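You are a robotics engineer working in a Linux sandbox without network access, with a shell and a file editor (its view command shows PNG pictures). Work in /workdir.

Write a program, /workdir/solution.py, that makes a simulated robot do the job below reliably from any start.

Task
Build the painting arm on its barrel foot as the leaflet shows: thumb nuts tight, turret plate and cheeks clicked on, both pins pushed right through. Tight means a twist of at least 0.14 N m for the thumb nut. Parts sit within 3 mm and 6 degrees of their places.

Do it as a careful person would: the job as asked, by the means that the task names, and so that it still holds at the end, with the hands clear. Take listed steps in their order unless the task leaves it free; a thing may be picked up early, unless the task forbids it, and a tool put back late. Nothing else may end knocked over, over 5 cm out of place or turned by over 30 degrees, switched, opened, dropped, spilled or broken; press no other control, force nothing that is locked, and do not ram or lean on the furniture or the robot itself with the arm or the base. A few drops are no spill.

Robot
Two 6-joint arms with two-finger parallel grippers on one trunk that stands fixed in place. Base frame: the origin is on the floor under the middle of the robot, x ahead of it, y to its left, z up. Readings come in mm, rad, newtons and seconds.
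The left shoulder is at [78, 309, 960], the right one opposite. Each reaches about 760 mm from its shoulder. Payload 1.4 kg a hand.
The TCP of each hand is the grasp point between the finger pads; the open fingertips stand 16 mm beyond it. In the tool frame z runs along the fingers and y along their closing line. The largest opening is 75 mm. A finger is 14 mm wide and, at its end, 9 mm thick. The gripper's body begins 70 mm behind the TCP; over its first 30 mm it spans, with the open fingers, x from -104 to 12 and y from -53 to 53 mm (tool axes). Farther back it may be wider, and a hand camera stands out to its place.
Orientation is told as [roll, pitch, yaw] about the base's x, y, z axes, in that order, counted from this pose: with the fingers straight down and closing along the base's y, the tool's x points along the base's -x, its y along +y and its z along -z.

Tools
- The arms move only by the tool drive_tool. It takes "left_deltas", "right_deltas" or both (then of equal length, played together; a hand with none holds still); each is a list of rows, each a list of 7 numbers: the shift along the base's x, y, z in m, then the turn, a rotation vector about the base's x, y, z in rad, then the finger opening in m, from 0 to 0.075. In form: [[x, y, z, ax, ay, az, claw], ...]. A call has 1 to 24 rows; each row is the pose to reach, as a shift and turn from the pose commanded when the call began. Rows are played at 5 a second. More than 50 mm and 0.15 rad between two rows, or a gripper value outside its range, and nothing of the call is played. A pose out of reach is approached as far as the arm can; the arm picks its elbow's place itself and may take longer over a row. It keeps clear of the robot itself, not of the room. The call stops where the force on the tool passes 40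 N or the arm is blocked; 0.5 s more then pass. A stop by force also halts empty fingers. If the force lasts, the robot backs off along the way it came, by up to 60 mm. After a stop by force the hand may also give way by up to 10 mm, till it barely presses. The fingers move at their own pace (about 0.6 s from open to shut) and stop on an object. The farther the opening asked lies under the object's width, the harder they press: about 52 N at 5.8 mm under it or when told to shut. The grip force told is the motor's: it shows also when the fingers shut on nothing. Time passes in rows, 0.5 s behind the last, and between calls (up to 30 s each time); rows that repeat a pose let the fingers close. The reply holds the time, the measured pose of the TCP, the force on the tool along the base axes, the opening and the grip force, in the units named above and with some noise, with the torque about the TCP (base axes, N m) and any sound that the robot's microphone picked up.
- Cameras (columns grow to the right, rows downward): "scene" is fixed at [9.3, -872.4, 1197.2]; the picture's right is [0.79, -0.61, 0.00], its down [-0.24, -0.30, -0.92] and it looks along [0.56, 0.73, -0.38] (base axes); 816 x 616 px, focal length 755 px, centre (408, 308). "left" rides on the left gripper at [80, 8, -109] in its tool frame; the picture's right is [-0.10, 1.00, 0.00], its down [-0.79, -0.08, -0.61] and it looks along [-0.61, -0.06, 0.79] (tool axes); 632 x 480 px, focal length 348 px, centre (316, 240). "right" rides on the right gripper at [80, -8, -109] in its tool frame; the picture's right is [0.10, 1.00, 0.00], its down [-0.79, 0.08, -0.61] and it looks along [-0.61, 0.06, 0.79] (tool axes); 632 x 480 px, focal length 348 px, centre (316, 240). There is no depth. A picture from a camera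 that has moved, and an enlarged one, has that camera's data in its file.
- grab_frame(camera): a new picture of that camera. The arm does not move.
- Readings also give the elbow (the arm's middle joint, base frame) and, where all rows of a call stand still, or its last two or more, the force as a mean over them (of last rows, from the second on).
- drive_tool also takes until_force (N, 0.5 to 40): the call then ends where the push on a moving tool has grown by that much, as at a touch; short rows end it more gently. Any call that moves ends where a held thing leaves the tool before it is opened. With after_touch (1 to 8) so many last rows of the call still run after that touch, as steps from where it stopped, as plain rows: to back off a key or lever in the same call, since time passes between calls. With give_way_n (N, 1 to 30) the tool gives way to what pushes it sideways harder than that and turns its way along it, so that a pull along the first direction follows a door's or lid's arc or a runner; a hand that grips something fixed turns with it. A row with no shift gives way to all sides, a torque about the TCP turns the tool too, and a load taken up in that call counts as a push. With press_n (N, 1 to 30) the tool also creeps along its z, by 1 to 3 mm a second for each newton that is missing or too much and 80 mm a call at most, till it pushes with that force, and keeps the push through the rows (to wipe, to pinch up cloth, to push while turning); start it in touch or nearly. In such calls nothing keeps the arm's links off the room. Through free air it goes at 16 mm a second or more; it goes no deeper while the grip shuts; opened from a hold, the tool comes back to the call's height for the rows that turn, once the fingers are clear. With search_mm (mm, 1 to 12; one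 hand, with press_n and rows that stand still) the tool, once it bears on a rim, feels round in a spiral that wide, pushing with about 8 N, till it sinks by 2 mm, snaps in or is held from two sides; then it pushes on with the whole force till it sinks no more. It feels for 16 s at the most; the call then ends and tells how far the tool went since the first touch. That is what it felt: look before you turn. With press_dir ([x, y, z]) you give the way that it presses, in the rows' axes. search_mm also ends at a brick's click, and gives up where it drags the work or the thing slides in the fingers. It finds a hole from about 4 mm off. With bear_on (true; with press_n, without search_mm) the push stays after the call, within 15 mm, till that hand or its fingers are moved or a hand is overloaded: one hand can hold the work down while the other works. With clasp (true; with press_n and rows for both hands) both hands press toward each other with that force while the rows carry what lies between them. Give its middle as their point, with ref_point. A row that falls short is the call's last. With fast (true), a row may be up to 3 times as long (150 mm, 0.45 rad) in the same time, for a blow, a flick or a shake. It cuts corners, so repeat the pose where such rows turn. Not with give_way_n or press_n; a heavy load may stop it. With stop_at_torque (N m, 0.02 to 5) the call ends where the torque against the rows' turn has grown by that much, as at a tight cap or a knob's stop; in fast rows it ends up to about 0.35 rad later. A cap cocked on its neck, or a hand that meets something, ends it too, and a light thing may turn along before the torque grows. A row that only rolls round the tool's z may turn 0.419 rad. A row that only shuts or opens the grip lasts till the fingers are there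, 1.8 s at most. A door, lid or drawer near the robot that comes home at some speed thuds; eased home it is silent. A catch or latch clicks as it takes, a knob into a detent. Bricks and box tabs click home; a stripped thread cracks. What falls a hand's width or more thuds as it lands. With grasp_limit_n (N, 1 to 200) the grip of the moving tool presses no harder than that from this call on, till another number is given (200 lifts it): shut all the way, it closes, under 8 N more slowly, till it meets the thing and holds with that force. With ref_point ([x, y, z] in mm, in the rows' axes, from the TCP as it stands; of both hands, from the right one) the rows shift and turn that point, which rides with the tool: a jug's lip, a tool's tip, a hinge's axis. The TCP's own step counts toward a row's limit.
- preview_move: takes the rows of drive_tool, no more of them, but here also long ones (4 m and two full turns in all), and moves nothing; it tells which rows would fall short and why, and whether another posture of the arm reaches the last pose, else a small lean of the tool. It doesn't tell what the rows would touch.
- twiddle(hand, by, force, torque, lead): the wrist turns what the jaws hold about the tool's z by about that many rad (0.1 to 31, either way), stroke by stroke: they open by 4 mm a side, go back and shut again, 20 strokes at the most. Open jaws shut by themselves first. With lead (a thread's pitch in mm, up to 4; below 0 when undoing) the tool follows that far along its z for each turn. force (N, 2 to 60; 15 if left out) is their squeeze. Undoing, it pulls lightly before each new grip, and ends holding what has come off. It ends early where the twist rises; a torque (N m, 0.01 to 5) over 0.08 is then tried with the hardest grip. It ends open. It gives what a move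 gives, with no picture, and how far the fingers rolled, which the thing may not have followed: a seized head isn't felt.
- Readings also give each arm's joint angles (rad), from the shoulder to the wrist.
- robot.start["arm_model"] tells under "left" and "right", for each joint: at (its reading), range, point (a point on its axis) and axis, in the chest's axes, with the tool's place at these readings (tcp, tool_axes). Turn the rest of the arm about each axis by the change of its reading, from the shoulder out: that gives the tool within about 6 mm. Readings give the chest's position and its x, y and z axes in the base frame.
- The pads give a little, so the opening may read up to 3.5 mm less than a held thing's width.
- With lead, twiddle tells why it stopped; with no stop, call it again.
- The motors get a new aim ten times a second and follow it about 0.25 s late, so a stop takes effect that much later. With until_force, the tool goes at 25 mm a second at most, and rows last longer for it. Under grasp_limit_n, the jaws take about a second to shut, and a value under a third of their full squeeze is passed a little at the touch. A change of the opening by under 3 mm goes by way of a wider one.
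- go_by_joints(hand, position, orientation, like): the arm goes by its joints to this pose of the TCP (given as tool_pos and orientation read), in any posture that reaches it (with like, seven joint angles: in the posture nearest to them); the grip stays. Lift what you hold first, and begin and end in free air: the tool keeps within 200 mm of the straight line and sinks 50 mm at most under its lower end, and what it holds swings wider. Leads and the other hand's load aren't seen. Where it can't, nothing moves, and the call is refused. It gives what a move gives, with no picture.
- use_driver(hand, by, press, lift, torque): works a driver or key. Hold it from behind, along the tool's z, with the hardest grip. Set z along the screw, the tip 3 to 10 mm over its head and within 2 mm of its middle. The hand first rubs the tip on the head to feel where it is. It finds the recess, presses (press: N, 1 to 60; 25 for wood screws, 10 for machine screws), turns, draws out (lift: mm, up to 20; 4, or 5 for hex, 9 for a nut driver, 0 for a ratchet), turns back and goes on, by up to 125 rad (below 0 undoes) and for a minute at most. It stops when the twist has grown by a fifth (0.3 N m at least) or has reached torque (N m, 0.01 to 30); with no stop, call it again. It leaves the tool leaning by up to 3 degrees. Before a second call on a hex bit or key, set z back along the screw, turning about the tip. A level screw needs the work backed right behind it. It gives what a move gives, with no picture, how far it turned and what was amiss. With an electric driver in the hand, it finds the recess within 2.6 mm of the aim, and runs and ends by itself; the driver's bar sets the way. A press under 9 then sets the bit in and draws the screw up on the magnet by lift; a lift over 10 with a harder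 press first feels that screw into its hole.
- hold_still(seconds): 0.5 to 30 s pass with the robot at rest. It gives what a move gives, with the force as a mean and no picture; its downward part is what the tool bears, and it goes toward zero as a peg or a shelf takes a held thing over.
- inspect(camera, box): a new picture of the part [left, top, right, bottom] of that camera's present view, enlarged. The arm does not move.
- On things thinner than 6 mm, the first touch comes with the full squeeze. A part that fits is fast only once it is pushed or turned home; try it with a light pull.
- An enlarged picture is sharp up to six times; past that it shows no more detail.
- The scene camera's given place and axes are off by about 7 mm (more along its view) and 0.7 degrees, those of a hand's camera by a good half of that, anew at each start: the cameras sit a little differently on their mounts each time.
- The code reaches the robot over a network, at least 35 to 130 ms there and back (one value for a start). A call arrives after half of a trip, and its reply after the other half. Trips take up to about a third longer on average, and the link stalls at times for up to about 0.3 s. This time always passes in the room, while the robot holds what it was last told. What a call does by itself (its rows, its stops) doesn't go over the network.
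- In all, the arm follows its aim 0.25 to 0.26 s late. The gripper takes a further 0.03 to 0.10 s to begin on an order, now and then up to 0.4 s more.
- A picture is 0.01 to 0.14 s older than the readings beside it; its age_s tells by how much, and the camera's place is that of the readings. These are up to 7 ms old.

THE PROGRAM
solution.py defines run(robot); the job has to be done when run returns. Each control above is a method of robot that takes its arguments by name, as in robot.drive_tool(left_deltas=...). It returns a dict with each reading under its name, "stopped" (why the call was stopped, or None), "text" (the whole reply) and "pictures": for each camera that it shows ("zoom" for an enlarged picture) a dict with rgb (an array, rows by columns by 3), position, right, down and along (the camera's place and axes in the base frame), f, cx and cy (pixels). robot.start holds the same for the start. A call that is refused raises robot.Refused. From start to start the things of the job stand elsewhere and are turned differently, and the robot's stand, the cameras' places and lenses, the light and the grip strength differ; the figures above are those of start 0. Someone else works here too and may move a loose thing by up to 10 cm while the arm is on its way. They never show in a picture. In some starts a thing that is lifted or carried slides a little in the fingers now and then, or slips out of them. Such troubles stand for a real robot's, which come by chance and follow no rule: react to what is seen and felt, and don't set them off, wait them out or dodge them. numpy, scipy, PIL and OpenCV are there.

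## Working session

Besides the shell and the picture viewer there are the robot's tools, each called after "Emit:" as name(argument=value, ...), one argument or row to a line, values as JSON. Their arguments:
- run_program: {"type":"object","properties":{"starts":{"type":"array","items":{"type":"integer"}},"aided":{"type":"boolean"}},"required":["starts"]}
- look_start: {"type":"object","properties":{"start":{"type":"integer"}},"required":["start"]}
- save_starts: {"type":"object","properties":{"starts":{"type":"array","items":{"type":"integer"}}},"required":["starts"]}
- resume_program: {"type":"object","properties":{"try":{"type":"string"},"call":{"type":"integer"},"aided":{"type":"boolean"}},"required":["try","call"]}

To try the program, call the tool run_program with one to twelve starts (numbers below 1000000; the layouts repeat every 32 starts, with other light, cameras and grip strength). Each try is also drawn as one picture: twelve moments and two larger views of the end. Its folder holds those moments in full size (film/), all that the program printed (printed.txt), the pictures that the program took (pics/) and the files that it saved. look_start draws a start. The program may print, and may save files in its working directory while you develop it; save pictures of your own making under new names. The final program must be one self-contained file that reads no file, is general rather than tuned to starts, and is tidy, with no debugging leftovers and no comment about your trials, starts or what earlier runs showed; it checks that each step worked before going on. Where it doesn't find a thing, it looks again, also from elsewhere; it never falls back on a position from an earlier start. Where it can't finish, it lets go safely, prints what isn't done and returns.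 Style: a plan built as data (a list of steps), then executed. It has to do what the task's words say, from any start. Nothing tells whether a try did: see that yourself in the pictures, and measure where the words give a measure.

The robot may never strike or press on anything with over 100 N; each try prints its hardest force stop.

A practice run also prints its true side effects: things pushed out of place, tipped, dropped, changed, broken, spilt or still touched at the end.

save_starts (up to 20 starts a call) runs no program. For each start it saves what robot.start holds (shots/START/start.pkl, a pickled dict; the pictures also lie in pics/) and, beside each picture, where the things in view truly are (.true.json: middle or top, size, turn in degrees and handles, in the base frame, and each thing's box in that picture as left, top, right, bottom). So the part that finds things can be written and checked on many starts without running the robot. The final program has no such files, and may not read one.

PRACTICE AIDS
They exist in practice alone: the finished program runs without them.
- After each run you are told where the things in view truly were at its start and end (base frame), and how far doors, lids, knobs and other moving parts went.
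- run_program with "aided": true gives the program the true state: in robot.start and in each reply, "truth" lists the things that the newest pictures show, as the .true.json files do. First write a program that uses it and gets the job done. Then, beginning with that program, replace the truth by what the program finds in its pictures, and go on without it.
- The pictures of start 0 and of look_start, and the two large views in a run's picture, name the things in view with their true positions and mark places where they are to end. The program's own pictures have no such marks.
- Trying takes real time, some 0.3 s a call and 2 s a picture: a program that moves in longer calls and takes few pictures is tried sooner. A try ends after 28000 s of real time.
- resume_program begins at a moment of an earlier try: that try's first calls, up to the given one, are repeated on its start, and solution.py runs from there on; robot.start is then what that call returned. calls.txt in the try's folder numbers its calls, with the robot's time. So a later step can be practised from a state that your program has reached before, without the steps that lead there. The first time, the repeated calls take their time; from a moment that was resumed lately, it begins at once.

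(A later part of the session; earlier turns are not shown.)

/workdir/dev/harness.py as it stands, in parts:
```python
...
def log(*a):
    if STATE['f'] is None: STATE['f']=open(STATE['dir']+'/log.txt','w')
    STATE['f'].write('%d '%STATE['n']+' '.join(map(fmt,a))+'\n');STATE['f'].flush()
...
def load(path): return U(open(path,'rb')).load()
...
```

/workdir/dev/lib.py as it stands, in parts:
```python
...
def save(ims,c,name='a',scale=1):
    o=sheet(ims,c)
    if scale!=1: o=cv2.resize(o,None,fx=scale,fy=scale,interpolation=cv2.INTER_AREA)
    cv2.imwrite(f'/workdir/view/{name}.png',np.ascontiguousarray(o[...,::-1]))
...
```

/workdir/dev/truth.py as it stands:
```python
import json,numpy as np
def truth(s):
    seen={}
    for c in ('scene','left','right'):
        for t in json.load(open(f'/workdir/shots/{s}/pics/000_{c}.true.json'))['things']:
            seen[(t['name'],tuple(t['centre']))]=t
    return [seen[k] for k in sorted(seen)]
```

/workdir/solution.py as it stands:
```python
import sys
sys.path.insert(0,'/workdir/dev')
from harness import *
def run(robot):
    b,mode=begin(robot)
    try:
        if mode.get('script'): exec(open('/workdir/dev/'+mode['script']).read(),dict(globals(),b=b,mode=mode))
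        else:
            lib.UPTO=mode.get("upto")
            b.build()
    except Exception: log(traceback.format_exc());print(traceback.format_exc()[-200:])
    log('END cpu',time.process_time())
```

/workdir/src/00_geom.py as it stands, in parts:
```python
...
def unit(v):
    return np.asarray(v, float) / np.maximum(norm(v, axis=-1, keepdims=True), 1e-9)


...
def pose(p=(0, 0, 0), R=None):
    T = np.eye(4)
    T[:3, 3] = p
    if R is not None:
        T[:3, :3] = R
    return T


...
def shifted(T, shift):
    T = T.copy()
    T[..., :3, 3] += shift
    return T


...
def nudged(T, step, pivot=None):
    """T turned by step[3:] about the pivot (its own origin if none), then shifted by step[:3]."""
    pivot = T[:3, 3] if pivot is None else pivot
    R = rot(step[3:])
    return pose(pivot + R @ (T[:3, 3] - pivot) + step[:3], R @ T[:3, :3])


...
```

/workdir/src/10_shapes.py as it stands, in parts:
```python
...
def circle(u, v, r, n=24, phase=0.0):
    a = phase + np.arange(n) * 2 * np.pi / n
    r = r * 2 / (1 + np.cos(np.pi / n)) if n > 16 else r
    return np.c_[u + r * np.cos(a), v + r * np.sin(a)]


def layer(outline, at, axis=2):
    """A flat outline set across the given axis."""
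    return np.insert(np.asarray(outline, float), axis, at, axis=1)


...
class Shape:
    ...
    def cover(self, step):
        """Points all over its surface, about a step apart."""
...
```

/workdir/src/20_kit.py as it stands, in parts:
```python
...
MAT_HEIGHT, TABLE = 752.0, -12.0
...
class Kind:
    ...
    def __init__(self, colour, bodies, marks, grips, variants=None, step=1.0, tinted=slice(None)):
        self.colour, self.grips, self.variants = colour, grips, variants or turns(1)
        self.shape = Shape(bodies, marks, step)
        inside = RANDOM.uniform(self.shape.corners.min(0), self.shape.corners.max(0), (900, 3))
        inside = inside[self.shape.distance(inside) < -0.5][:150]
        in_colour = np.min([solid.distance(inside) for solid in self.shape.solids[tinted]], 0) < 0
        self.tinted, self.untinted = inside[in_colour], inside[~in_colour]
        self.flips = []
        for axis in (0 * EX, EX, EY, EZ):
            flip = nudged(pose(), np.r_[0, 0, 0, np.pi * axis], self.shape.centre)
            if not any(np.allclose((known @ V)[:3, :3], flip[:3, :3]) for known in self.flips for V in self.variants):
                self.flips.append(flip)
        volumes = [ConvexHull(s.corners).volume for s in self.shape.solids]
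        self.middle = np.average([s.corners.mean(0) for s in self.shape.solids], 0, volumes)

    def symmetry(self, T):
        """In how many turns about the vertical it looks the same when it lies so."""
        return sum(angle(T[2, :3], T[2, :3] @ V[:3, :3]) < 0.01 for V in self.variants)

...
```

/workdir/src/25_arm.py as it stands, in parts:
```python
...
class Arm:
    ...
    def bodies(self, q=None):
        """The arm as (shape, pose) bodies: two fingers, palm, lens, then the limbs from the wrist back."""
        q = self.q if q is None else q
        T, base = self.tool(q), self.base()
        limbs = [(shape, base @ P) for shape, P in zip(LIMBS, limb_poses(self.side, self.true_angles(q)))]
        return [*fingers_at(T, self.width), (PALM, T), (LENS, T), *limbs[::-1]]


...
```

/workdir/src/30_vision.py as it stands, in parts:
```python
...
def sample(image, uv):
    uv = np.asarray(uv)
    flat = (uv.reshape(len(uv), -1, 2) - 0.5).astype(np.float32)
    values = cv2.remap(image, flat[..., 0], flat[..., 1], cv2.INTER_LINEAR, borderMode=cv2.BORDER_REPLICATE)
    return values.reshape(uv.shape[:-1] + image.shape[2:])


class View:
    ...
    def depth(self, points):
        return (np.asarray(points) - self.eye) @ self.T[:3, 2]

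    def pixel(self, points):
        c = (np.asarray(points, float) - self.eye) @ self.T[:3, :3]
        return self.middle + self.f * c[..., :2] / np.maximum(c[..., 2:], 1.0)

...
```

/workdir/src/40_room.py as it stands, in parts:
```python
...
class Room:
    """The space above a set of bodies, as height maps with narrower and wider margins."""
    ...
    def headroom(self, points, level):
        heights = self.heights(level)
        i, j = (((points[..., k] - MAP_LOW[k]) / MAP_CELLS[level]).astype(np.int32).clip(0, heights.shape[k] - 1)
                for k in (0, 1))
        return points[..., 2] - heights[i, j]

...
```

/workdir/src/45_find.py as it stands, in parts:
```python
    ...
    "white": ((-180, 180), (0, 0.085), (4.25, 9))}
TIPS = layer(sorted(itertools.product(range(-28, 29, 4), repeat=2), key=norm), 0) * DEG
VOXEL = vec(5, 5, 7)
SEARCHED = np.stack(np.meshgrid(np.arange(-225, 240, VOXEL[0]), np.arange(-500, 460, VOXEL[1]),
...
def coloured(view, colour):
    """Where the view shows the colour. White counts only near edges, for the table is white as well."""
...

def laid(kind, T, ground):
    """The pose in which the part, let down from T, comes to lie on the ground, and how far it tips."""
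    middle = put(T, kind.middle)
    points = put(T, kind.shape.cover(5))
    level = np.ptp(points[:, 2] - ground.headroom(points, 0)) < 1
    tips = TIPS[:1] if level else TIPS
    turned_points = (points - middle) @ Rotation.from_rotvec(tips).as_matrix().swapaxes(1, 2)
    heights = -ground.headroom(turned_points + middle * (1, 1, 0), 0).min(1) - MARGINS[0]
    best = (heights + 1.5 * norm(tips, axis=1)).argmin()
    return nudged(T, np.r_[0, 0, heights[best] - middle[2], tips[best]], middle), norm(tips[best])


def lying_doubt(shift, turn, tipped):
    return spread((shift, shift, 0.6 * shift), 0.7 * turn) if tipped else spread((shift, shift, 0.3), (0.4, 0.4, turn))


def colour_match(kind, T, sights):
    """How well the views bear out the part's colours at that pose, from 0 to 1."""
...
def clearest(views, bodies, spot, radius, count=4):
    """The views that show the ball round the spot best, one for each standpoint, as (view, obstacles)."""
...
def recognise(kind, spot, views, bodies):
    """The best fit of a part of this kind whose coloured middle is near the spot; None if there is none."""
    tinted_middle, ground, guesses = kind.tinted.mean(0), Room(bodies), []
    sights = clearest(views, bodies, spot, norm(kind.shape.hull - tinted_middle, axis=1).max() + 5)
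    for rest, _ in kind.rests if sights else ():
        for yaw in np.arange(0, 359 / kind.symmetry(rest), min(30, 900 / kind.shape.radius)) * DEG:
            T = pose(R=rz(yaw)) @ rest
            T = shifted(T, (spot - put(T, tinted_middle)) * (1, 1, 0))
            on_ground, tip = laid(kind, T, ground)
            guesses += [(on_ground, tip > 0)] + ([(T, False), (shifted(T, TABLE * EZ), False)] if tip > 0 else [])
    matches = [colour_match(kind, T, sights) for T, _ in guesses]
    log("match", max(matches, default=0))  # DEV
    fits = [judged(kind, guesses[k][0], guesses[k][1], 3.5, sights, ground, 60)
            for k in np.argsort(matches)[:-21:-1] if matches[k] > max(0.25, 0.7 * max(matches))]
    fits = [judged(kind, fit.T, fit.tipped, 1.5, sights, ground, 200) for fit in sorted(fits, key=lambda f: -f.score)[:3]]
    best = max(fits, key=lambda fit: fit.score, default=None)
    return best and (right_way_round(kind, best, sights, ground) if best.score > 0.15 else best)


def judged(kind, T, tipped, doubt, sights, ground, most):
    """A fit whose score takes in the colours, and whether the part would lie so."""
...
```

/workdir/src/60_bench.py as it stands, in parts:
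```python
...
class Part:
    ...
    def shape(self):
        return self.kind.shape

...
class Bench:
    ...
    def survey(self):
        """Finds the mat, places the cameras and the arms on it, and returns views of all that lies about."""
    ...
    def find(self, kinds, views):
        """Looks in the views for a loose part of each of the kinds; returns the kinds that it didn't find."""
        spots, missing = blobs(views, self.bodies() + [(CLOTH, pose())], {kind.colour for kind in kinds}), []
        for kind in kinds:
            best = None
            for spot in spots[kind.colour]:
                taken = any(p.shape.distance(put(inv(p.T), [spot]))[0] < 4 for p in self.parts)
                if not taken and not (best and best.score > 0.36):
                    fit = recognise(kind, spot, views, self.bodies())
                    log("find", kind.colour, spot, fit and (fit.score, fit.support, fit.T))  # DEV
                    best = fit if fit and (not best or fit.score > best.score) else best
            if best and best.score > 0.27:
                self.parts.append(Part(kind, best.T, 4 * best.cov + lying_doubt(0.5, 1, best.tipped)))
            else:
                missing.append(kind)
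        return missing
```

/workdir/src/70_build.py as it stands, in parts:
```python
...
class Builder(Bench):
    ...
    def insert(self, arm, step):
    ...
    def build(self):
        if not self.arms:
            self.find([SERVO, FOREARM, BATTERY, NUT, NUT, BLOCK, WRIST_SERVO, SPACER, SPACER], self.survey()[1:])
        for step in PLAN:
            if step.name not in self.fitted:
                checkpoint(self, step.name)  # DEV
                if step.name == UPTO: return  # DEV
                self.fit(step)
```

```bash
cd /workdir; awk '/START/{s=$3} (s==9)&&/brass/ || (s==5)&&/wood/ || (s==3)&&/white/{print s,prev,$0} {prev=$0}' view/a/log.txt view/b/log.txt | cut -c1-170 | head -40; python -c "
import cv2,numpy as np
cv2.imwrite('view/a.png',np.vstack([cv2.imread('view/a.png'),cv2.imread('view/b.png')])[:, :, :])"; grep -h "find red" -B2 view/b/log.txt | grep -v flips | head -24 | cut -c1-70 | paste - - | head -12
```

```text
3 0 flips ((0.58 231.21)) 0 find white [-121.0 139.3 6.0] (0.58 334.65 [-121.0 139.3 0.1|0.0 0.0 0.8])
3 0 flips ((0.22 35.11)) 0 find white [-138.5 -139.9 6.0] (0.22 82.43 [-133.6 -130.9 1.2|0.1 -0.1 2.1])
3 0 flips ((0.40 141.60)) 0 find white [-178.1 6.1 6.0] (0.40 229.64 [-177.9 6.2 0.1|0.3 0.2 -1.8])
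5 0 flips ((0.20 25.73) (0.20 20.39) (0.18 -2.51) (0.20 23.27)) 0 find wood [144.8 59.5 3.8] (0.20 245.21 [144.3 54.3 9.8|-21.5 -178.4 0.1])
5 0 match 0.21 0 find wood [169.7 105.5 -5.7] None
5 0 match 0.32 0 find wood [114.3 11.3 23.6] (0.04 47.03 [101.4 15.1 15.8|125.6 -3.2 125.6])
5 0 match 0.21 0 find wood [81.8 -33.3 41.5] None
5 0 match 0.28 0 find wood [106.2 87.5 41.0] (0.04 48.46 [98.2 87.8 28.5|-64.2 76.8 -77.2])
5 0 match 0.09 0 find wood [145.0 405.0 0.0] None
5 0 match 0.18 0 find wood [59.1 -80.0 49.0] None
5 0 match 0.30 0 find wood [162.5 15.0 -7.0] (0.02 27.84 [161.7 14.9 9.8|-157.7 -86.7 0.0])
5 0 match 0.12 0 find wood [-190.0 -230.0 7.0] None
5 0 match 0.07 0 find wood [181.7 140.8 -7.0] None
9 0 flips ((0.22 27.66) (0.21 27.41)) 0 find brass [-86.1 375.5 -2.2] (0.22 106.46 [-89.6 379.2 -6.9|59.5 -25.7 107.8])
9 0 match 0.01 0 find brass [138.6 412.5 25.5] None
9 0 flips ((0.20 37.50) (0.16 18.27)) 0 find brass [-105.0 260.0 10.5] (0.20 113.34 [-101.7 250.9 5.3|-29.1 -50.6 -68.8])
9 0 match 0.00 0 find brass [-99.3 411.9 26.6] None
9 0 flips ((0.21 21.72) (0.15 -3.71)) 0 find brass [166.1 428.9 -7.0] (0.21 99.52 [166.2 436.7 -5.6|51.5 -33.2 91.2])
9 0 flips ((0.15 -9.23) (0.12 -31.78)) 0 find brass [163.3 318.3 -5.4] (0.15 117.65 [162.8 324.3 -1.9|81.7 -55.9 73.9])
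9 0 match 0.85 0 find brass [188.3 282.7 -1.9] (0.13 93.46 [176.4 277.3 -6.1|-68.8 -25.2 -139.5])
9 0 match 0.00 0 find brass [138.8 357.5 21.9] None
9 0 match 0.00 0 find brass [118.3 373.3 45.5] None
9 0 match 0.00 0 find brass [121.9 449.2 40.9] None
9 0 flips ((0.21 24.90) (0.21 23.48)) 0 find brass [-86.1 375.5 -2.2] (0.21 103.98 [-89.8 378.7 -6.7|60.9 -24.2 110.8])
9 0 match 0.01 0 find brass [138.6 412.5 25.5] None
9 0 flips ((0.20 37.79) (0.16 19.63)) 0 find brass [-105.0 260.0 10.5] (0.20 113.27 [-101.7 250.9 5.4|-29.1 -50.6 -68.7])
9 0 match 0.00 0 find brass [-99.3 411.9 26.6] None
9 0 flips ((0.21 22.54) (0.15 -3.83)) 0 find brass [166.1 428.9 -7.0] (0.21 100.22 [166.2 436.7 -5.5|51.4 -33.3 90.9])
9 0 flips ((0.15 -9.15) (0.12 -32.53)) 0 find brass [163.3 318.3 -5.4] (0.15 117.33 [162.8 324.3 -1.9|81.7 -55.9 73.9])
9 0 match 0.85 0 find brass [188.3 282.7 -1.9] (0.13 93.51 [176.4 277.3 -6.1|-68.8 -25.2 -139.5])
9 0 match 0.00 0 find brass [138.8 357.5 21.9] None
9 0 match 0.00 0 find brass [118.3 373.3 45.5] None
9 0 match 0.00 0 find brass [121.9 449.2 40.9] None
0 match 0.64	0 find red [164.8 7.0 8.3] (0.17 427.30 [163.6 15.5 -11.2|1.2 -0.6 170
0 match 0.77	0 find red [27.8 387.2 14.1] (0.40 449.02 [29.3 375.1 -11.8|-0.0 -0.4 
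0 match 0.80	0 find red [164.8 7.0 8.3] (0.52 1450.28 [155.9 -30.9 5.0|0.0 -1.0 -9.
--	0 match 0.79
0 find red [117.7 -190.3 24.6] (0.18 375.22 [108.8 -198.2 0.7|-0.5 0.3	0 match 0.68
0 find red [-200.9 -190.5 16.6] (0.35 421.73 [-202.0 -194.9 -12.0|-0.2	0 match 0.18
0 find red [231.5 -143.0 45.5] None	0 match 0.39
0 find red [-211.6 -236.4 41.4] (0.23 80.84 [-203.4 -207.6 -2.7|74.9 -	0 match 0.37
0 find red [155.6 -186.9 -7.0] (0.07 80.24 [138.9 -221.4 -2.4|-37.3 84	0 match 0.31
0 find red [-183.6 -153.6 -6.0] (0.07 77.25 [-214.3 -157.0 2.4|52.0 47	0 match 0.35
0 find red [-225.0 -160.0 -7.0] (0.04 30.43 [-238.8 -192.6 -2.1|-70.1 	0 match 0.22
0 find red [154.0 -145.9 -0.8] None	0 match 0.22
```

View /workdir/view/a.png

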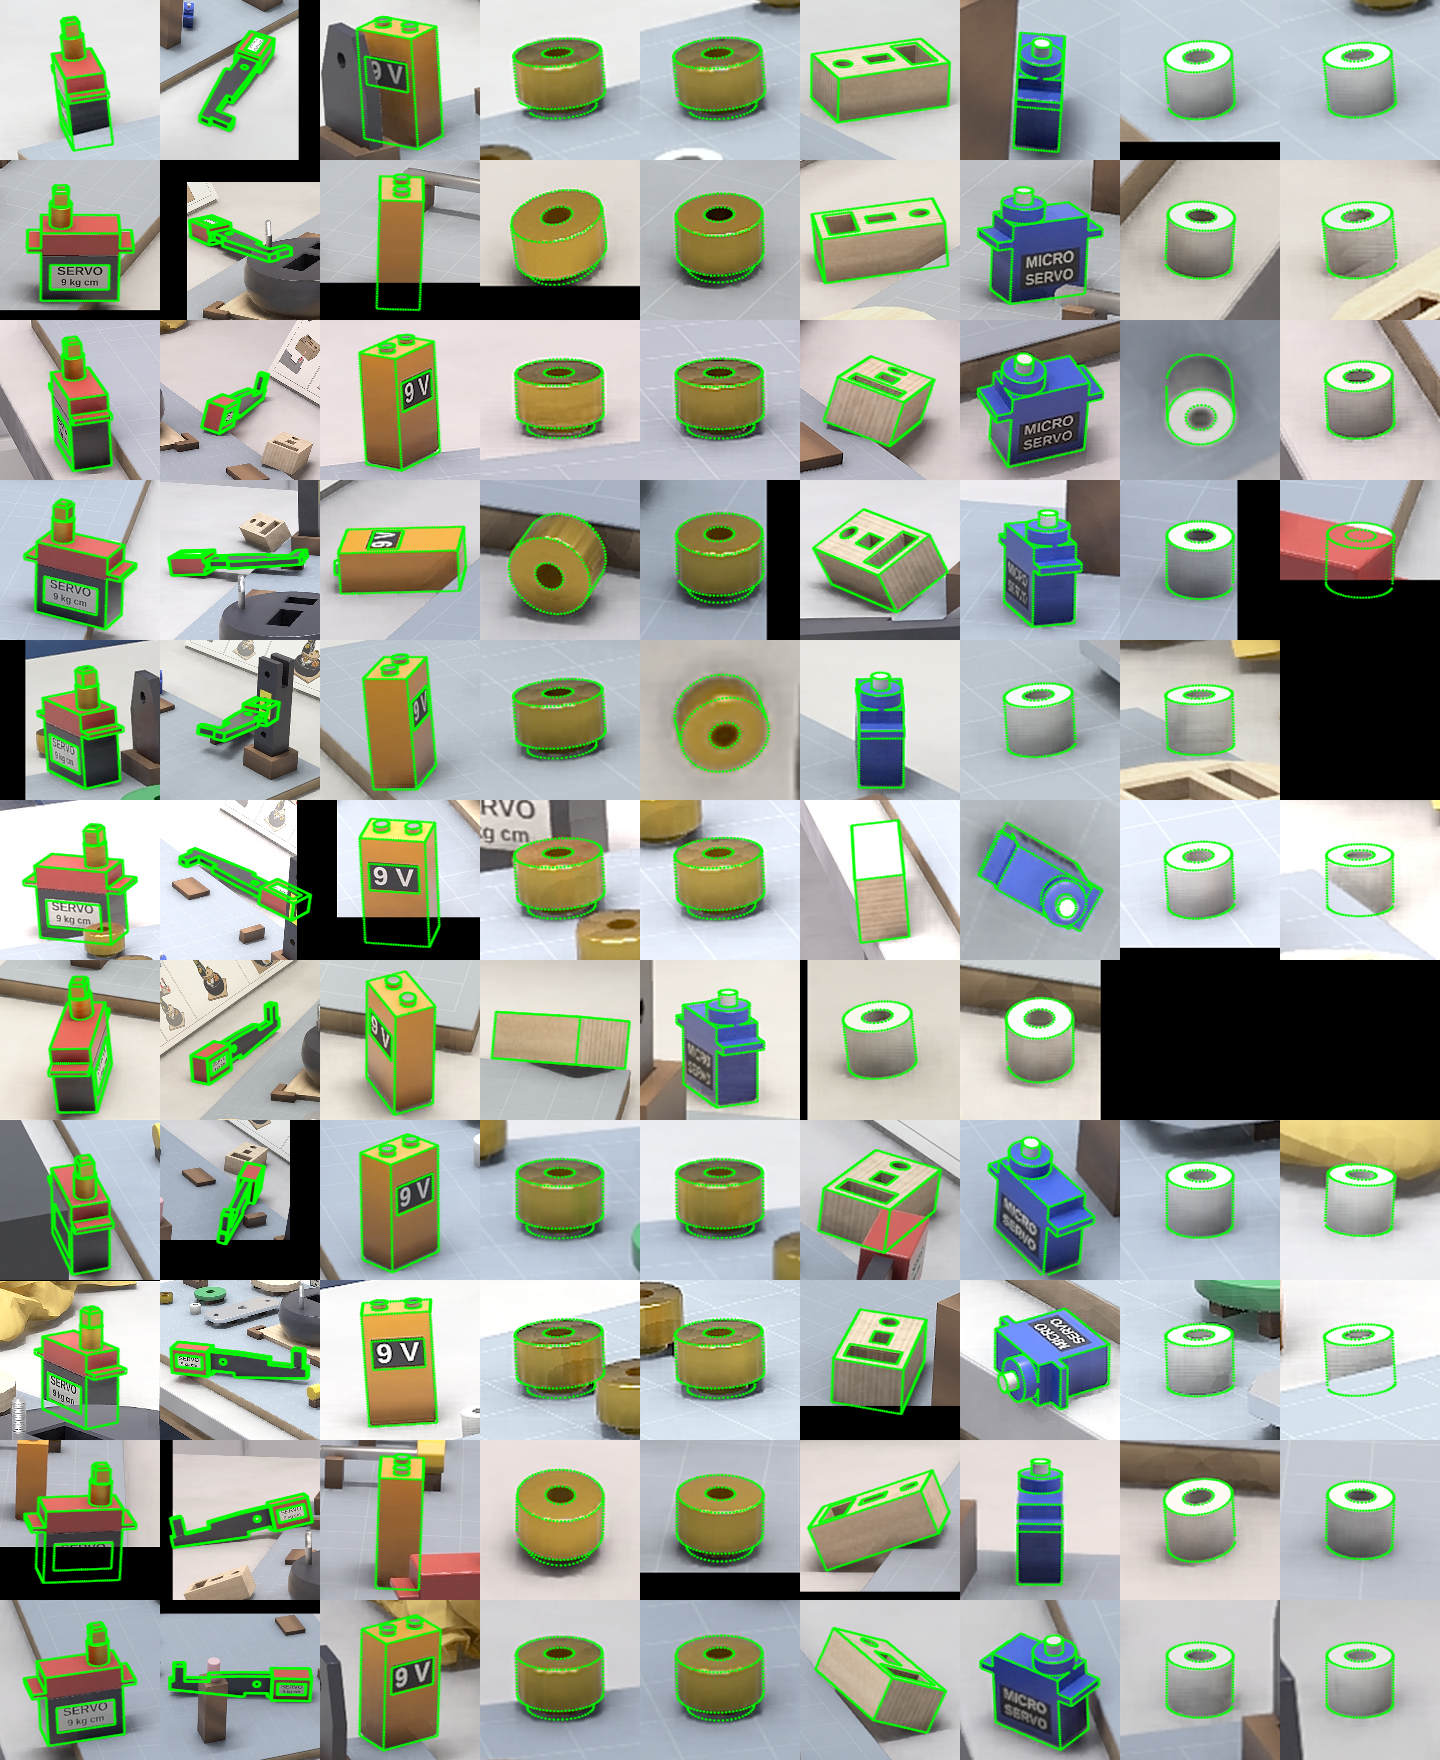

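```bash
cd /workdir; grep look runs/011_start9/log.txt | cut -c1-80 | tail -6; cd dev; cat > t1.py <<'E'
from harness import *
from truth import truth
S=pickle.load(open('scenes.pkl','rb'));ims=[]
for run,name,kind in (('011_start9','thumb nut',NUT),('011_start5','wrist block',BLOCK)):
    b,V=load(f'../runs/{run}/survey.pkl');s=int(run.split('start')[1]);O=S[s][0]
    for t in [t for t in truth(s) if t['name']==name]:
        c=vec(*t['centre'])-O;vs=[x[0] for x in clearest(V,b.bodies(),c,kind.shape.radius)];print(run,c,t,len(vs))
        for v in vs:
            u=v.pixel(c);r=v.f*(25 if kind is NUT else 45)/v.depth(c);M=np.array([[70/r,0,69.5-(u[0]-.5)*70/r],[0,70/r,69.5-(u[1]-.5)*70/r]])
            ims.append(cv2.warpAffine(v.rgb,M,(140,140),flags=cv2.INTER_CUBIC));ims.append(cv2.warpAffine(np.dstack([coloured(v,kind.colour)*255]*3),M,(140,140)))
        ims+=[ims[0]*0]*(8-2*len(vs))
save(ims,8)
E
python t1.py
```

```text
43 look left False 0.60 311.18 [12.7 -18.5 5.3|2.9 -1.5 1.0] 19.20
46 look left False 0.58 273.29 [1.8 2.8 -1.5|0.1 0.4 -0.0] 4.21
49 look left False 0.56 223.76 [1.8 0.8 -0.5|-0.7 -0.3 -0.2] 3.43
54 look left False 0.60 134.58 [-0.1 0.2 0.5|0.0 0.3 0.2] 2.35
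57 look left False 0.64 126.45 [0.5 -1.8 0.3|-0.3 0.1 -0.1] 1.99
60 look left False 0.60 217.62 [-0.8 0.2 0.5|0.1 0.0 -0.0] 1.73
011_start9 [-104.  255.    6.] {'name': 'thumb nut', 'centre': [306.0, 250.0, 758.0], 'size': [20.0, 20.0, 13.0], 'yaw': -164.0, 'tilt': 0, 'foot_top_z': [752.0, 765.0]} 3
011_start9 [-86. 375.  -6.] {'name': 'thumb nut', 'centre': [324.0, 370.0, 746.0], 'size': [20.0, 20.0, 13.0], 'yaw': -39.0, 'tilt': 0, 'foot_top_z': [740.0, 753.0]} 3
011_start5 [143.  55.   4.] {'name': 'wrist block', 'centre': [603.0, -50.0, 756.0], 'size': [56.0, 32.0, 22.0], 'yaw': 76.0, 'tilt': 24, 'foot_top_z': [740.0, 773.0], 'box': [388, 291, 397, 314]} 4
```

View /workdir/view/a.png

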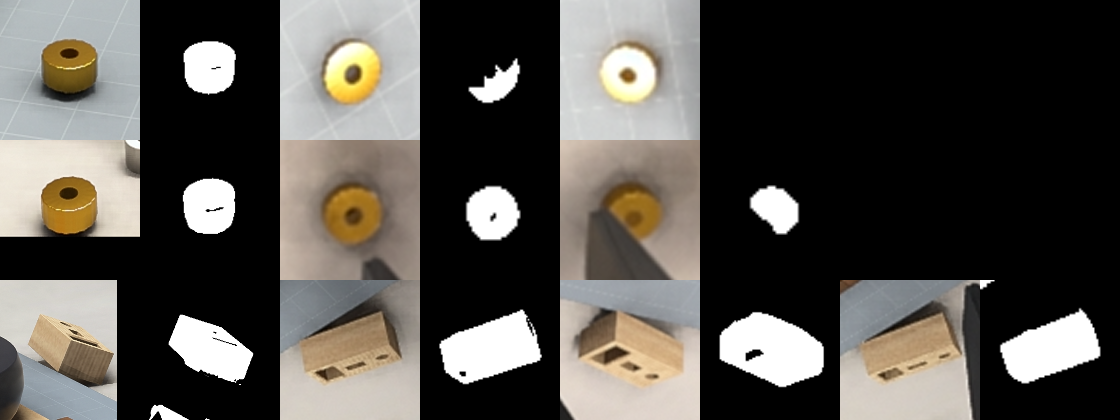

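```bash
cd /workdir; python - <<'E'
p='src/45_find.py';s=open(p).read()
a=s.index('def laid(');b=s.index('def lying_doubt')
s=s[:a]+'''def ways_to_lie(kind, spot, ground):
    """For each way up, the poses in which the part's coloured middle is over the spot: [[(pose, tipped)]]."""
    around = spot + layer(circle(0, 0, 0.8 * kind.shape.radius + 3), 0)
    on_mat = (around[:, 2] - ground.headroom(around, 0) > -3)[:, None]
    uphill = unit((on_mat * (around - spot)).sum(0))
    tips = (12 * DEG, 24 * DEG) if 0 < on_mat.mean() < 1 and np.abs(vec(150, 340) - np.abs(spot[:2] + (30, 20))).min() < 70 else ()
    found = []
    for rest, _ in kind.rests:
        found.append([])
        for yaw in np.arange(0, 359 / kind.symmetry(rest), min(20, 900 / kind.shape.radius)) * DEG:
            for tip, level in [(0, 0), (0, TABLE)] + [(tip, None) for tip in tips]:
                T = pose(R=rot(tip * np.cross(uphill, EZ)) @ rz(yaw)) @ rest
                T = shifted(T, (spot - put(T, kind.tinted.mean(0))) * (1, 1, 0) + (level or 0) * EZ)
                clearance = ground.headroom(put(T, kind.shape.cover(5)), 0) + MARGINS[0]
                if tip or np.abs(clearance).min() < 1 and np.median(clearance) > -1:
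                    found[-1].append((shifted(T, -np.percentile(clearance, 1) * EZ) if tip else T, tip > 0))
    return found


def overlaps(kind, poses, spot, sights):
    """For each pose, how well the outline of the part's coloured piece matches the patches of that colour."""
    shares, corners = np.zeros(len(poses)), np.array([put(T, kind.tinted_corners) for T in poses])
    for view, _ in sights:
        scale = 24 * view.depth(spot) / view.f / (norm(np.ptp(kind.tinted_corners, axis=0)) / 2 + 5)
        window = view.pixel(spot) + (np.stack(np.meshgrid(range(48), range(48)), -1) - 24) / scale
        patch = sample(coloured(view, kind.colour), window) > 0
        for k, uv in enumerate((view.pixel(corners) - view.pixel(spot)) * scale + 24):
            drawn = cv2.fillConvexPoly(np.zeros((48, 48), np.uint8), cv2.convexHull(np.rint(uv).astype(np.int32)), 1)
            shares[k] += (drawn & patch).sum() / max((drawn | patch).sum(), 1)
    return shares / len(sights)


'''+s[b:]
a=s.index('    tinted_middle, ground, guesses');b=s.index('    fits = [judged(kind, fit.T, fit.tipped, 1.5')
s=s[:a]+'''    ground, guesses = Room(bodies), []
    sights = clearest(views, bodies, spot, norm(kind.shape.hull - kind.tinted.mean(0), axis=1).max() + 5)
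    for ways in filter(None, ways_to_lie(kind, spot, ground) if sights else ()):
        matches = vec(*[colour_match(kind, T, sights) for T, _ in ways])
        matches *= (matches > 0.2) * (0.2 + overlaps(kind, [T for T, _ in ways], spot, sights))
        guesses += [(matches[k] * 0.97 ** rank, *ways[k]) for rank, k in enumerate(np.argsort(-matches)[:8])]
    guesses.sort(key=lambda guess: -guess[0])
    fits = [judged(kind, T, tipped, 3.5, sights, ground, 60) for match, T, tipped in guesses[:18] if match > 0.4 * guesses[0][0]]
'''+s[b:]
s=s.replace('''TIPS = layer(sorted(itertools.product(range(-28, 29, 4), repeat=2), key=norm), 0) * DEG
''','')
open(p,'w').write(s)
p='src/20_kit.py';s=open(p).read()
s=s.replace('''        self.flips = []
''','''        self.tinted_corners = np.vstack([solid.corners for solid in self.shape.solids[tinted]])
        self.flips = []
''');open(p,'w').write(s)
E
(python dev/t_find.py a 0 1 2 3 5 6 > /tmp/a.txt 2>&1 & python dev/t_find.py b 9 11 12 13 15 > /tmp/b.txt 2>&1; wait); tail -qn 8 /tmp/a.txt /tmp/b.txt; cat view/a/log.txt view/b/log.txt | grep find | grep -o '(0\.[0-9]*' | sort | uniq -c | tr -d '\n' | tr -s ' '
```

```text
0 26s  SERVO:1 FOREA:1(89) BATTE:0 NUT:0 NUT:0 BLOCK:0 WRIST:0 SPACE:0 SPACE:0  []
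1 43s  SERVO:1 FOREA:7(89) BATTE:0 NUT:0 NUT:0 BLOCK:0 WRIST:0 SPACE:0 SPACE:0  []
2 30s  SERVO:0 FOREA:1(10) BATTE:0 NUT:1 NUT:0 BLOCK:1(14) WRIST:0 SPACE:0 SPACE:0  []
3 53s  SERVO:1 BATTE:1(89) NUT:1(90) NUT:0 BLOCK:0(26) WRIST:0 SPACE:0 SPACE:70 MISSING ['FOREARM']
5 31s  SERVO:0 FOREA:1(90) BATTE:0 NUT:0 NUT:0 BLOCK:1(23) WRIST:0 SPACE:0 SPACE:0  []
6 33s  SERVO:1 FOREA:1(89) BATTE:0 NUT:0 NUT:0 BLOCK:0(90) WRIST:0 SPACE:0 SPACE:1  []
9 28s  SERVO:0 FOREA:1 BATTE:1 NUT:1 NUT:0 BLOCK:1(18) WRIST:0 SPACE:0 SPACE:0  []
11 40s  SERVO:0 FOREA:0 BATTE:0 NUT:0 NUT:0 BLOCK:0 WRIST:0 SPACE:0 SPACE:0  []
12 28s  SERVO:0 FOREA:0 BATTE:0 NUT:0 NUT:0 BLOCK:0 WRIST:1(89) SPACE:0 SPACE:0  []
13 35s  SERVO:0 FOREA:1(9) BATTE:0 NUT:1 NUT:1 BLOCK:1(19) WRIST:0 SPACE:0 SPACE:0  []
15 47s  SERVO:0 FOREA:0 BATTE:1 NUT:0 NUT:0 BLOCK:0(23) WRIST:0 SPACE:0 SPACE:0  []
 4 (0.02 1 (0.04 1 (0.05 5 (0.06 1 (0.07 4 (0.08 2 (0.09 2 (0.10 2 (0.12 3 (0.14 1 (0.16 1 (0.17 1 (0.20 1 (0.22 1 (0.23 2 (0.25 1 (0.26 1 (0.29 1 (0.34 2 (0.35 1 (0.37 1 (0.38 1 (0.39 4 (0.40 3 (0.41 5 (0.42 6 (0.43 4 (0.44 2 (0.45 4 (0.46 4 (0.47 7 (0.48 3 (0.49 7 (0.50 4 (0.51 5 (0.52 3 (0.53 2 (0.54 5 (0.55 4 (0.56 2 (0.57 8 (0.58 5 (0.59 1 (0.61 1 (0.62 1 (0.65 1 (0.66
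```

```bash
cd /workdir; awk '/START/{s=$3} (s==1||s==3)&&/find red/{print s,$0}' view/a/log.txt | cut -c1-130 | grep -v None; python -c "
import sys;sys.path.insert(0,'dev')
from truth import truth
print([t for s in (1,3) for t in truth(s) if t['name']=='forearm'])
from lib import *
for k in (FOREARM,SERVO,BLOCK,BATTERY,NUT,WRIST_SERVO): print([(T[2,:3].round(2).tolist(),round(l/DEG)) for T,l in k.rests])"
```

```text
1 0 find red [198.6 -135.1 -1.7] (0.12 110.40 [221.7 -115.3 -1.6|49.9 -79.6 49.7])
1 0 find red [-177.9 180.1 31.1] (0.37 713.74 [-164.9 186.3 0.9|-0.2 -0.0 115.9])
1 0 find red [198.6 -135.1 -1.7] (0.29 650.23 [168.8 -116.9 -2.7|91.0 51.1 -89.9])
1 0 find red [166.4 -154.2 25.3] (0.05 70.95 [205.0 -151.2 14.7|6.6 9.4 70.3])
1 0 find red [-185.3 212.1 47.8] (0.02 33.53 [-198.1 179.0 41.8|34.5 66.2 -16.8])
1 0 find red [173.8 -89.5 18.2] (0.06 88.10 [196.7 -114.8 9.7|48.3 -79.2 32.8])
1 0 find red [-207.5 230.0 -7.0] (-0.00 10.98 [-230.5 237.9 35.8|-57.3 -94.4 -89.1])
1 0 find red [134.6 -32.2 40.9] (0.02 48.80 [105.0 -11.8 43.1|-97.7 -48.4 -80.5])
1 0 find red [137.5 -80.0 49.0] (-0.03 56.55 [169.9 -99.4 32.8|53.9 -44.4 21.5])
3 0 find red [191.0 -239.0 -0.6] (0.10 101.04 [215.4 -259.0 -2.0|-4.0 -89.6 -4.1])
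3 0 find red [-174.2 73.2 31.9] (0.43 897.11 [-162.8 68.8 0.3|-0.5 0.2 73.8])
3 0 find red [191.0 -239.0 -0.6] (0.26 533.74 [155.3 -240.9 -3.5|73.1 64.8 -71.1])
3 0 find red [-157.6 105.7 -1.4] (0.02 25.34 [-180.1 74.5 53.9|76.8 153.5 17.4])
3 0 find red [147.3 -245.0 34.5] (0.06 73.52 [111.1 -231.9 16.3|-0.2 0.1 -94.5])
3 0 find red [225.0 -255.0 -7.0] (0.08 90.20 [196.0 -237.9 -3.1|-73.7 -67.6 -76.9])
3 0 find red [200.0 -286.4 -7.0] (0.06 74.74 [172.0 -265.0 -3.1|-72.6 -68.7 -75.9])
3 0 find red [171.2 -195.2 14.1] (0.08 83.01 [156.6 -229.8 9.0|49.5 80.1 -44.6])
3 0 find red [141.7 -161.7 36.9] (0.06 74.75 [162.5 -187.4 23.0|44.5 -57.1 32.7])
[{'name': 'forearm', 'centre': [609.0, -69.0, 754.0], 'size': [152.0, 20.0, 39.0], 'yaw': 154.0, 'tilt': 90, 'foot_top_z': [740.0, 769.0], 'box': [279, 304, 335, 373]}, {'name': 'forearm', 'centre': [697.0, -197.0, 760.0], 'size': [152.0, 20.0, 39.0], 'yaw': 175.0, 'tilt': 90, 'foot_top_z': [740.0, 780.0], 'box': [396, 349, 403, 369]}]
[([1.0, 0.05, 0.0], 50), ([0.0, 0.0, 1.0], 28), ([-0.0, -0.07, -1.0], 23), ([0.0, -1.0, 0.0], 11), ([-1.0, 0.05, 0.0], 50)]
[([1.0, 0.0, 0.0], 61), ([0.0, 0.97, 0.24], 22), ([-0.0, 0.91, -0.43], 6), ([0.0, 0.0, 1.0], 25), ([-0.0, -0.61, -0.8], 11), ([0.0, -0.97, 0.24], 22), ([-1.0, 0.0, 0.0], 61)]
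[([1.0, 0.0, 0.0], 34), ([0.0, 1.0, 0.0], 21), ([0.0, 0.0, 1.0], 56), ([0.0, 0.0, -1.0], 56), ([0.0, -1.0, 0.0], 21), ([-1.0, 0.0, 0.0], 34)]
[([1.0, 0.0, 0.0], 33), ([0.0, 1.0, 0.0], 57), ([0.0, 0.0, 1.0], 20), ([0.0, 0.0, -1.0], 7)]
[([0.99, 0.13, 0.0], 7), ([0.81, 0.11, 0.58], 6), ([0.0, 0.0, 1.0], 47), ([0.0, 0.0, -1.0], 58)]
[([0.96, 0.0, 0.27], 22), ([0.46, 0.0, -0.89], 16), ([0.0, 1.0, 0.0], 64), ([0.0, 0.0, 1.0], 25), ([0.0, -1.0, 0.0], 64), ([-0.88, 0.0, -0.47], 9), ([-0.96, 0.0, 0.27], 23)]
```

```bash
cd /workdir; python - <<'E'
p='src/45_find.py';s=open(p).read()
a=s.index('def ways_to_lie(');b=s.index('def overlaps')
s=s[:a]+'''def laid(kind, T, ground, tips):
    """The part let down from T onto the ground, with that of the tips in which it lies lowest: (pose, tipped)."""
    middle = put(T, kind.middle)
    points = (put(T, kind.shape.cover(5)) - middle) @ Rotation.from_rotvec(tips).as_matrix().swapaxes(1, 2)
    heights = -ground.headroom(points + middle * (1, 1, 0), 0).min(1) - MARGINS[0]
    best = (heights + 1.5 * norm(tips, axis=1)).argmin()
    return nudged(T, np.r_[0, 0, heights[best] - middle[2], tips[best]], middle), tips[best].any()


def ways_to_lie(kind, rest, spot, ground):
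    """The poses with this side up in which the part's coloured middle is over the spot: [(pose, tipped)]."""
    found = []
    for yaw in np.arange(0, 359 / kind.symmetry(rest), min(20, 900 / kind.shape.radius)) * DEG:
        T = pose(R=rz(yaw)) @ rest
        T = shifted(T, (spot - put(T, kind.tinted.mean(0))) * (1, 1, 0))
        around = (put(T, kind.shape.cover(5)) - put(T, kind.middle)) * (1.15, 1.15, 0)
        floor = -ground.headroom(around + put(T, kind.middle) * (1, 1, 0), 0) - MARGINS[0]
        found += [(shifted(T, level * EZ), False) for level in (0, TABLE) if (np.abs(floor - level) < 1).mean() > 0.35]
        if np.ptp(floor) > 1:
            axis = np.cross(unit((floor - floor.mean()).clip(-6, 6) @ around), EZ)
            found += [laid(kind, T, ground, tips) for tips in (TIPS, [12 * DEG] * axis[None], [24 * DEG] * axis[None])]
    return found


'''+s[b:]
s=s.replace("filter(None, ways_to_lie(kind, spot, ground) if sights else ())","filter(None, (ways_to_lie(kind, rest, spot, ground) for rest, _ in kind.rests if sights))")
s=s.replace('''VOXEL = vec''','''TIPS = layer(list(itertools.product(range(-28, 29, 4), repeat=2)), 0) * DEG
VOXEL = vec''').replace("[12 * DEG] * axis[None], [24 * DEG] * axis[None]","12 * DEG * axis[None], 24 * DEG * axis[None]")
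open(p,'w').write(s)
p='src/60_bench.py';s=open(p).read()
s=s.replace("best.score > 0.36","best.score > 0.33");open(p,'w').write(s)
E
(python dev/t_find.py a 0 1 2 3 5 6 > /tmp/a.txt 2>&1 & python dev/t_find.py b 9 11 12 13 15 > /tmp/b.txt 2>&1; wait); tail -qn 8 /tmp/a.txt /tmp/b.txt
```

```text
0 37s  SERVO:1 FOREA:1(89) BATTE:0 NUT:0 NUT:0 BLOCK:0 WRIST:0 SPACE:0 SPACE:0  []
1 38s  SERVO:1 FOREA:1(90) BATTE:0 NUT:0 NUT:0 BLOCK:0 WRIST:0 SPACE:0 SPACE:0  []
2 39s  SERVO:0 FOREA:1(10) BATTE:0 NUT:1 NUT:0 BLOCK:1(14) WRIST:0 SPACE:0 SPACE:0  []
3 38s  SERVO:1 FOREA:0(90) BATTE:1(89) NUT:1(90) NUT:0 BLOCK:0(26) WRIST:0 SPACE:0 SPACE:70  []
5 37s  SERVO:0 FOREA:1(90) BATTE:0 NUT:0 NUT:0 BLOCK:1(23) WRIST:0 SPACE:0 SPACE:0  []
6 36s  SERVO:1 FOREA:1(89) BATTE:0 NUT:0 NUT:0 BLOCK:0(90) WRIST:0 SPACE:0 SPACE:1  []
9 37s  SERVO:0 FOREA:1 BATTE:1 NUT:1 NUT:0 BLOCK:1(18) WRIST:0 SPACE:0 SPACE:0  []
11 39s  SERVO:0 FOREA:0 BATTE:0 NUT:0 NUT:0 BLOCK:0 WRIST:0 SPACE:0 SPACE:0  []
12 34s  SERVO:0 FOREA:0 BATTE:0 NUT:0 NUT:0 BLOCK:0 WRIST:1(89) SPACE:0 SPACE:0  []
13 38s  SERVO:0 FOREA:1(9) BATTE:0 NUT:1 NUT:1 BLOCK:1(19) WRIST:0 SPACE:0 SPACE:0  []
15 41s  SERVO:0 FOREA:0 BATTE:1 NUT:0 NUT:0 BLOCK:0(23) WRIST:0 SPACE:0 SPACE:0  []
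```

```bash
cd /workdir; sed -i 's/self.survey()\[1:\]/self.survey()/' src/70_build.py; echo '{"upto":"far thumb nut"}' > dev/mode.json
```

```text
(no output)
```

Emit:
run_program(
  starts=[1],
)

```text
start 1: the program ran to its end; ended at 296 s after 302 calls; force stops 0; side effects: pa spacer0 is still touched; picture: runs/012_start1/film.png
truly, at the start (base frame, mm): base servo middle [286.0, 227.0, 782.0], turned 26.0 degrees; battery middle [339.0, 6.0, 776.0], turned 22.0 degrees; spacer middle [612.0, 184.0, 746.0], turned 121.0 degrees; spacer middle [258.0, 64.0, 746.0], turned -40.0 degrees; bridge plate middle [425.0, 170.0, 762.0], turned -90.0 degrees; bearing ring middle [430.0, 250.0, 763.0], turned -90.0 degrees; upper link middle [540.0, -275.0, 809.0], turned -90.0 degrees; forearm middle [609.0, -69.0, 754.0], turned 154.0 degrees; shoulder pin middle [346.0, -85.0, 767.0], turned -90.0 degrees; elbow pin middle [340.0, -145.0, 767.0], turned -90.0 degrees; wrist block middle [618.0, 105.0, 751.0], turned -133.0 degrees; wrist servo middle [381.0, -183.0, 767.0], turned -42.0 degrees; pink wrist brush middle [380.0, -265.0, 799.0], turned -90.0 degrees; thumb nut middle [365.0, 250.0, 758.0], turned 142.0 degrees; thumb nut middle [426.0, 427.0, 746.0], turned 127.0 degrees; turret plate middle [530.0, 232.0, 765.0], turned -90.0 degrees
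truly, at the end (base frame, mm): base servo middle [460.0, 55.0, 800.0], turned -90.0 degrees; battery middle [460.0, 12.0, 788.0], turned -90.0 degrees; spacer middle [417.0, 47.0, 834.0], turned 122.0 degrees; spacer middle [502.0, 45.0, 804.0], turned 42.0 degrees; bridge plate middle [425.0, 170.0, 762.0], turned -90.0 degrees; bearing ring middle [430.0, 250.0, 763.0], turned -90.0 degrees; upper link middle [540.0, -275.0, 809.0], turned -90.0 degrees; forearm middle [609.0, -69.0, 754.0], turned 154.0 degrees; shoulder pin middle [346.0, -85.0, 767.0], turned -90.0 degrees; elbow pin middle [340.0, -145.0, 767.0], turned -90.0 degrees; wrist block middle [618.0, 105.0, 751.0], turned -133.0 degrees; wrist servo middle [381.0, -183.0, 767.0], turned -42.0 degrees; pink wrist brush middle [380.0, -265.0, 799.0], turned -90.0 degrees; thumb nut middle [365.0, 250.0, 758.0], turned 142.0 degrees; thumb nut middle [426.0, 427.0, 746.0], turned 127.0 degrees; turret plate middle [530.0, 231.0, 765.0], turned -90.0 degrees
, in fit
    self.insert(move.arm, step)
    ~~~~~~~~~~~^^^^^^^^^^^^^^^^
  File "/workdir/src/70_build.py", line 104, in insert
    raise Trouble("it would not go in")
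lib.Trouble: it would not go in
```

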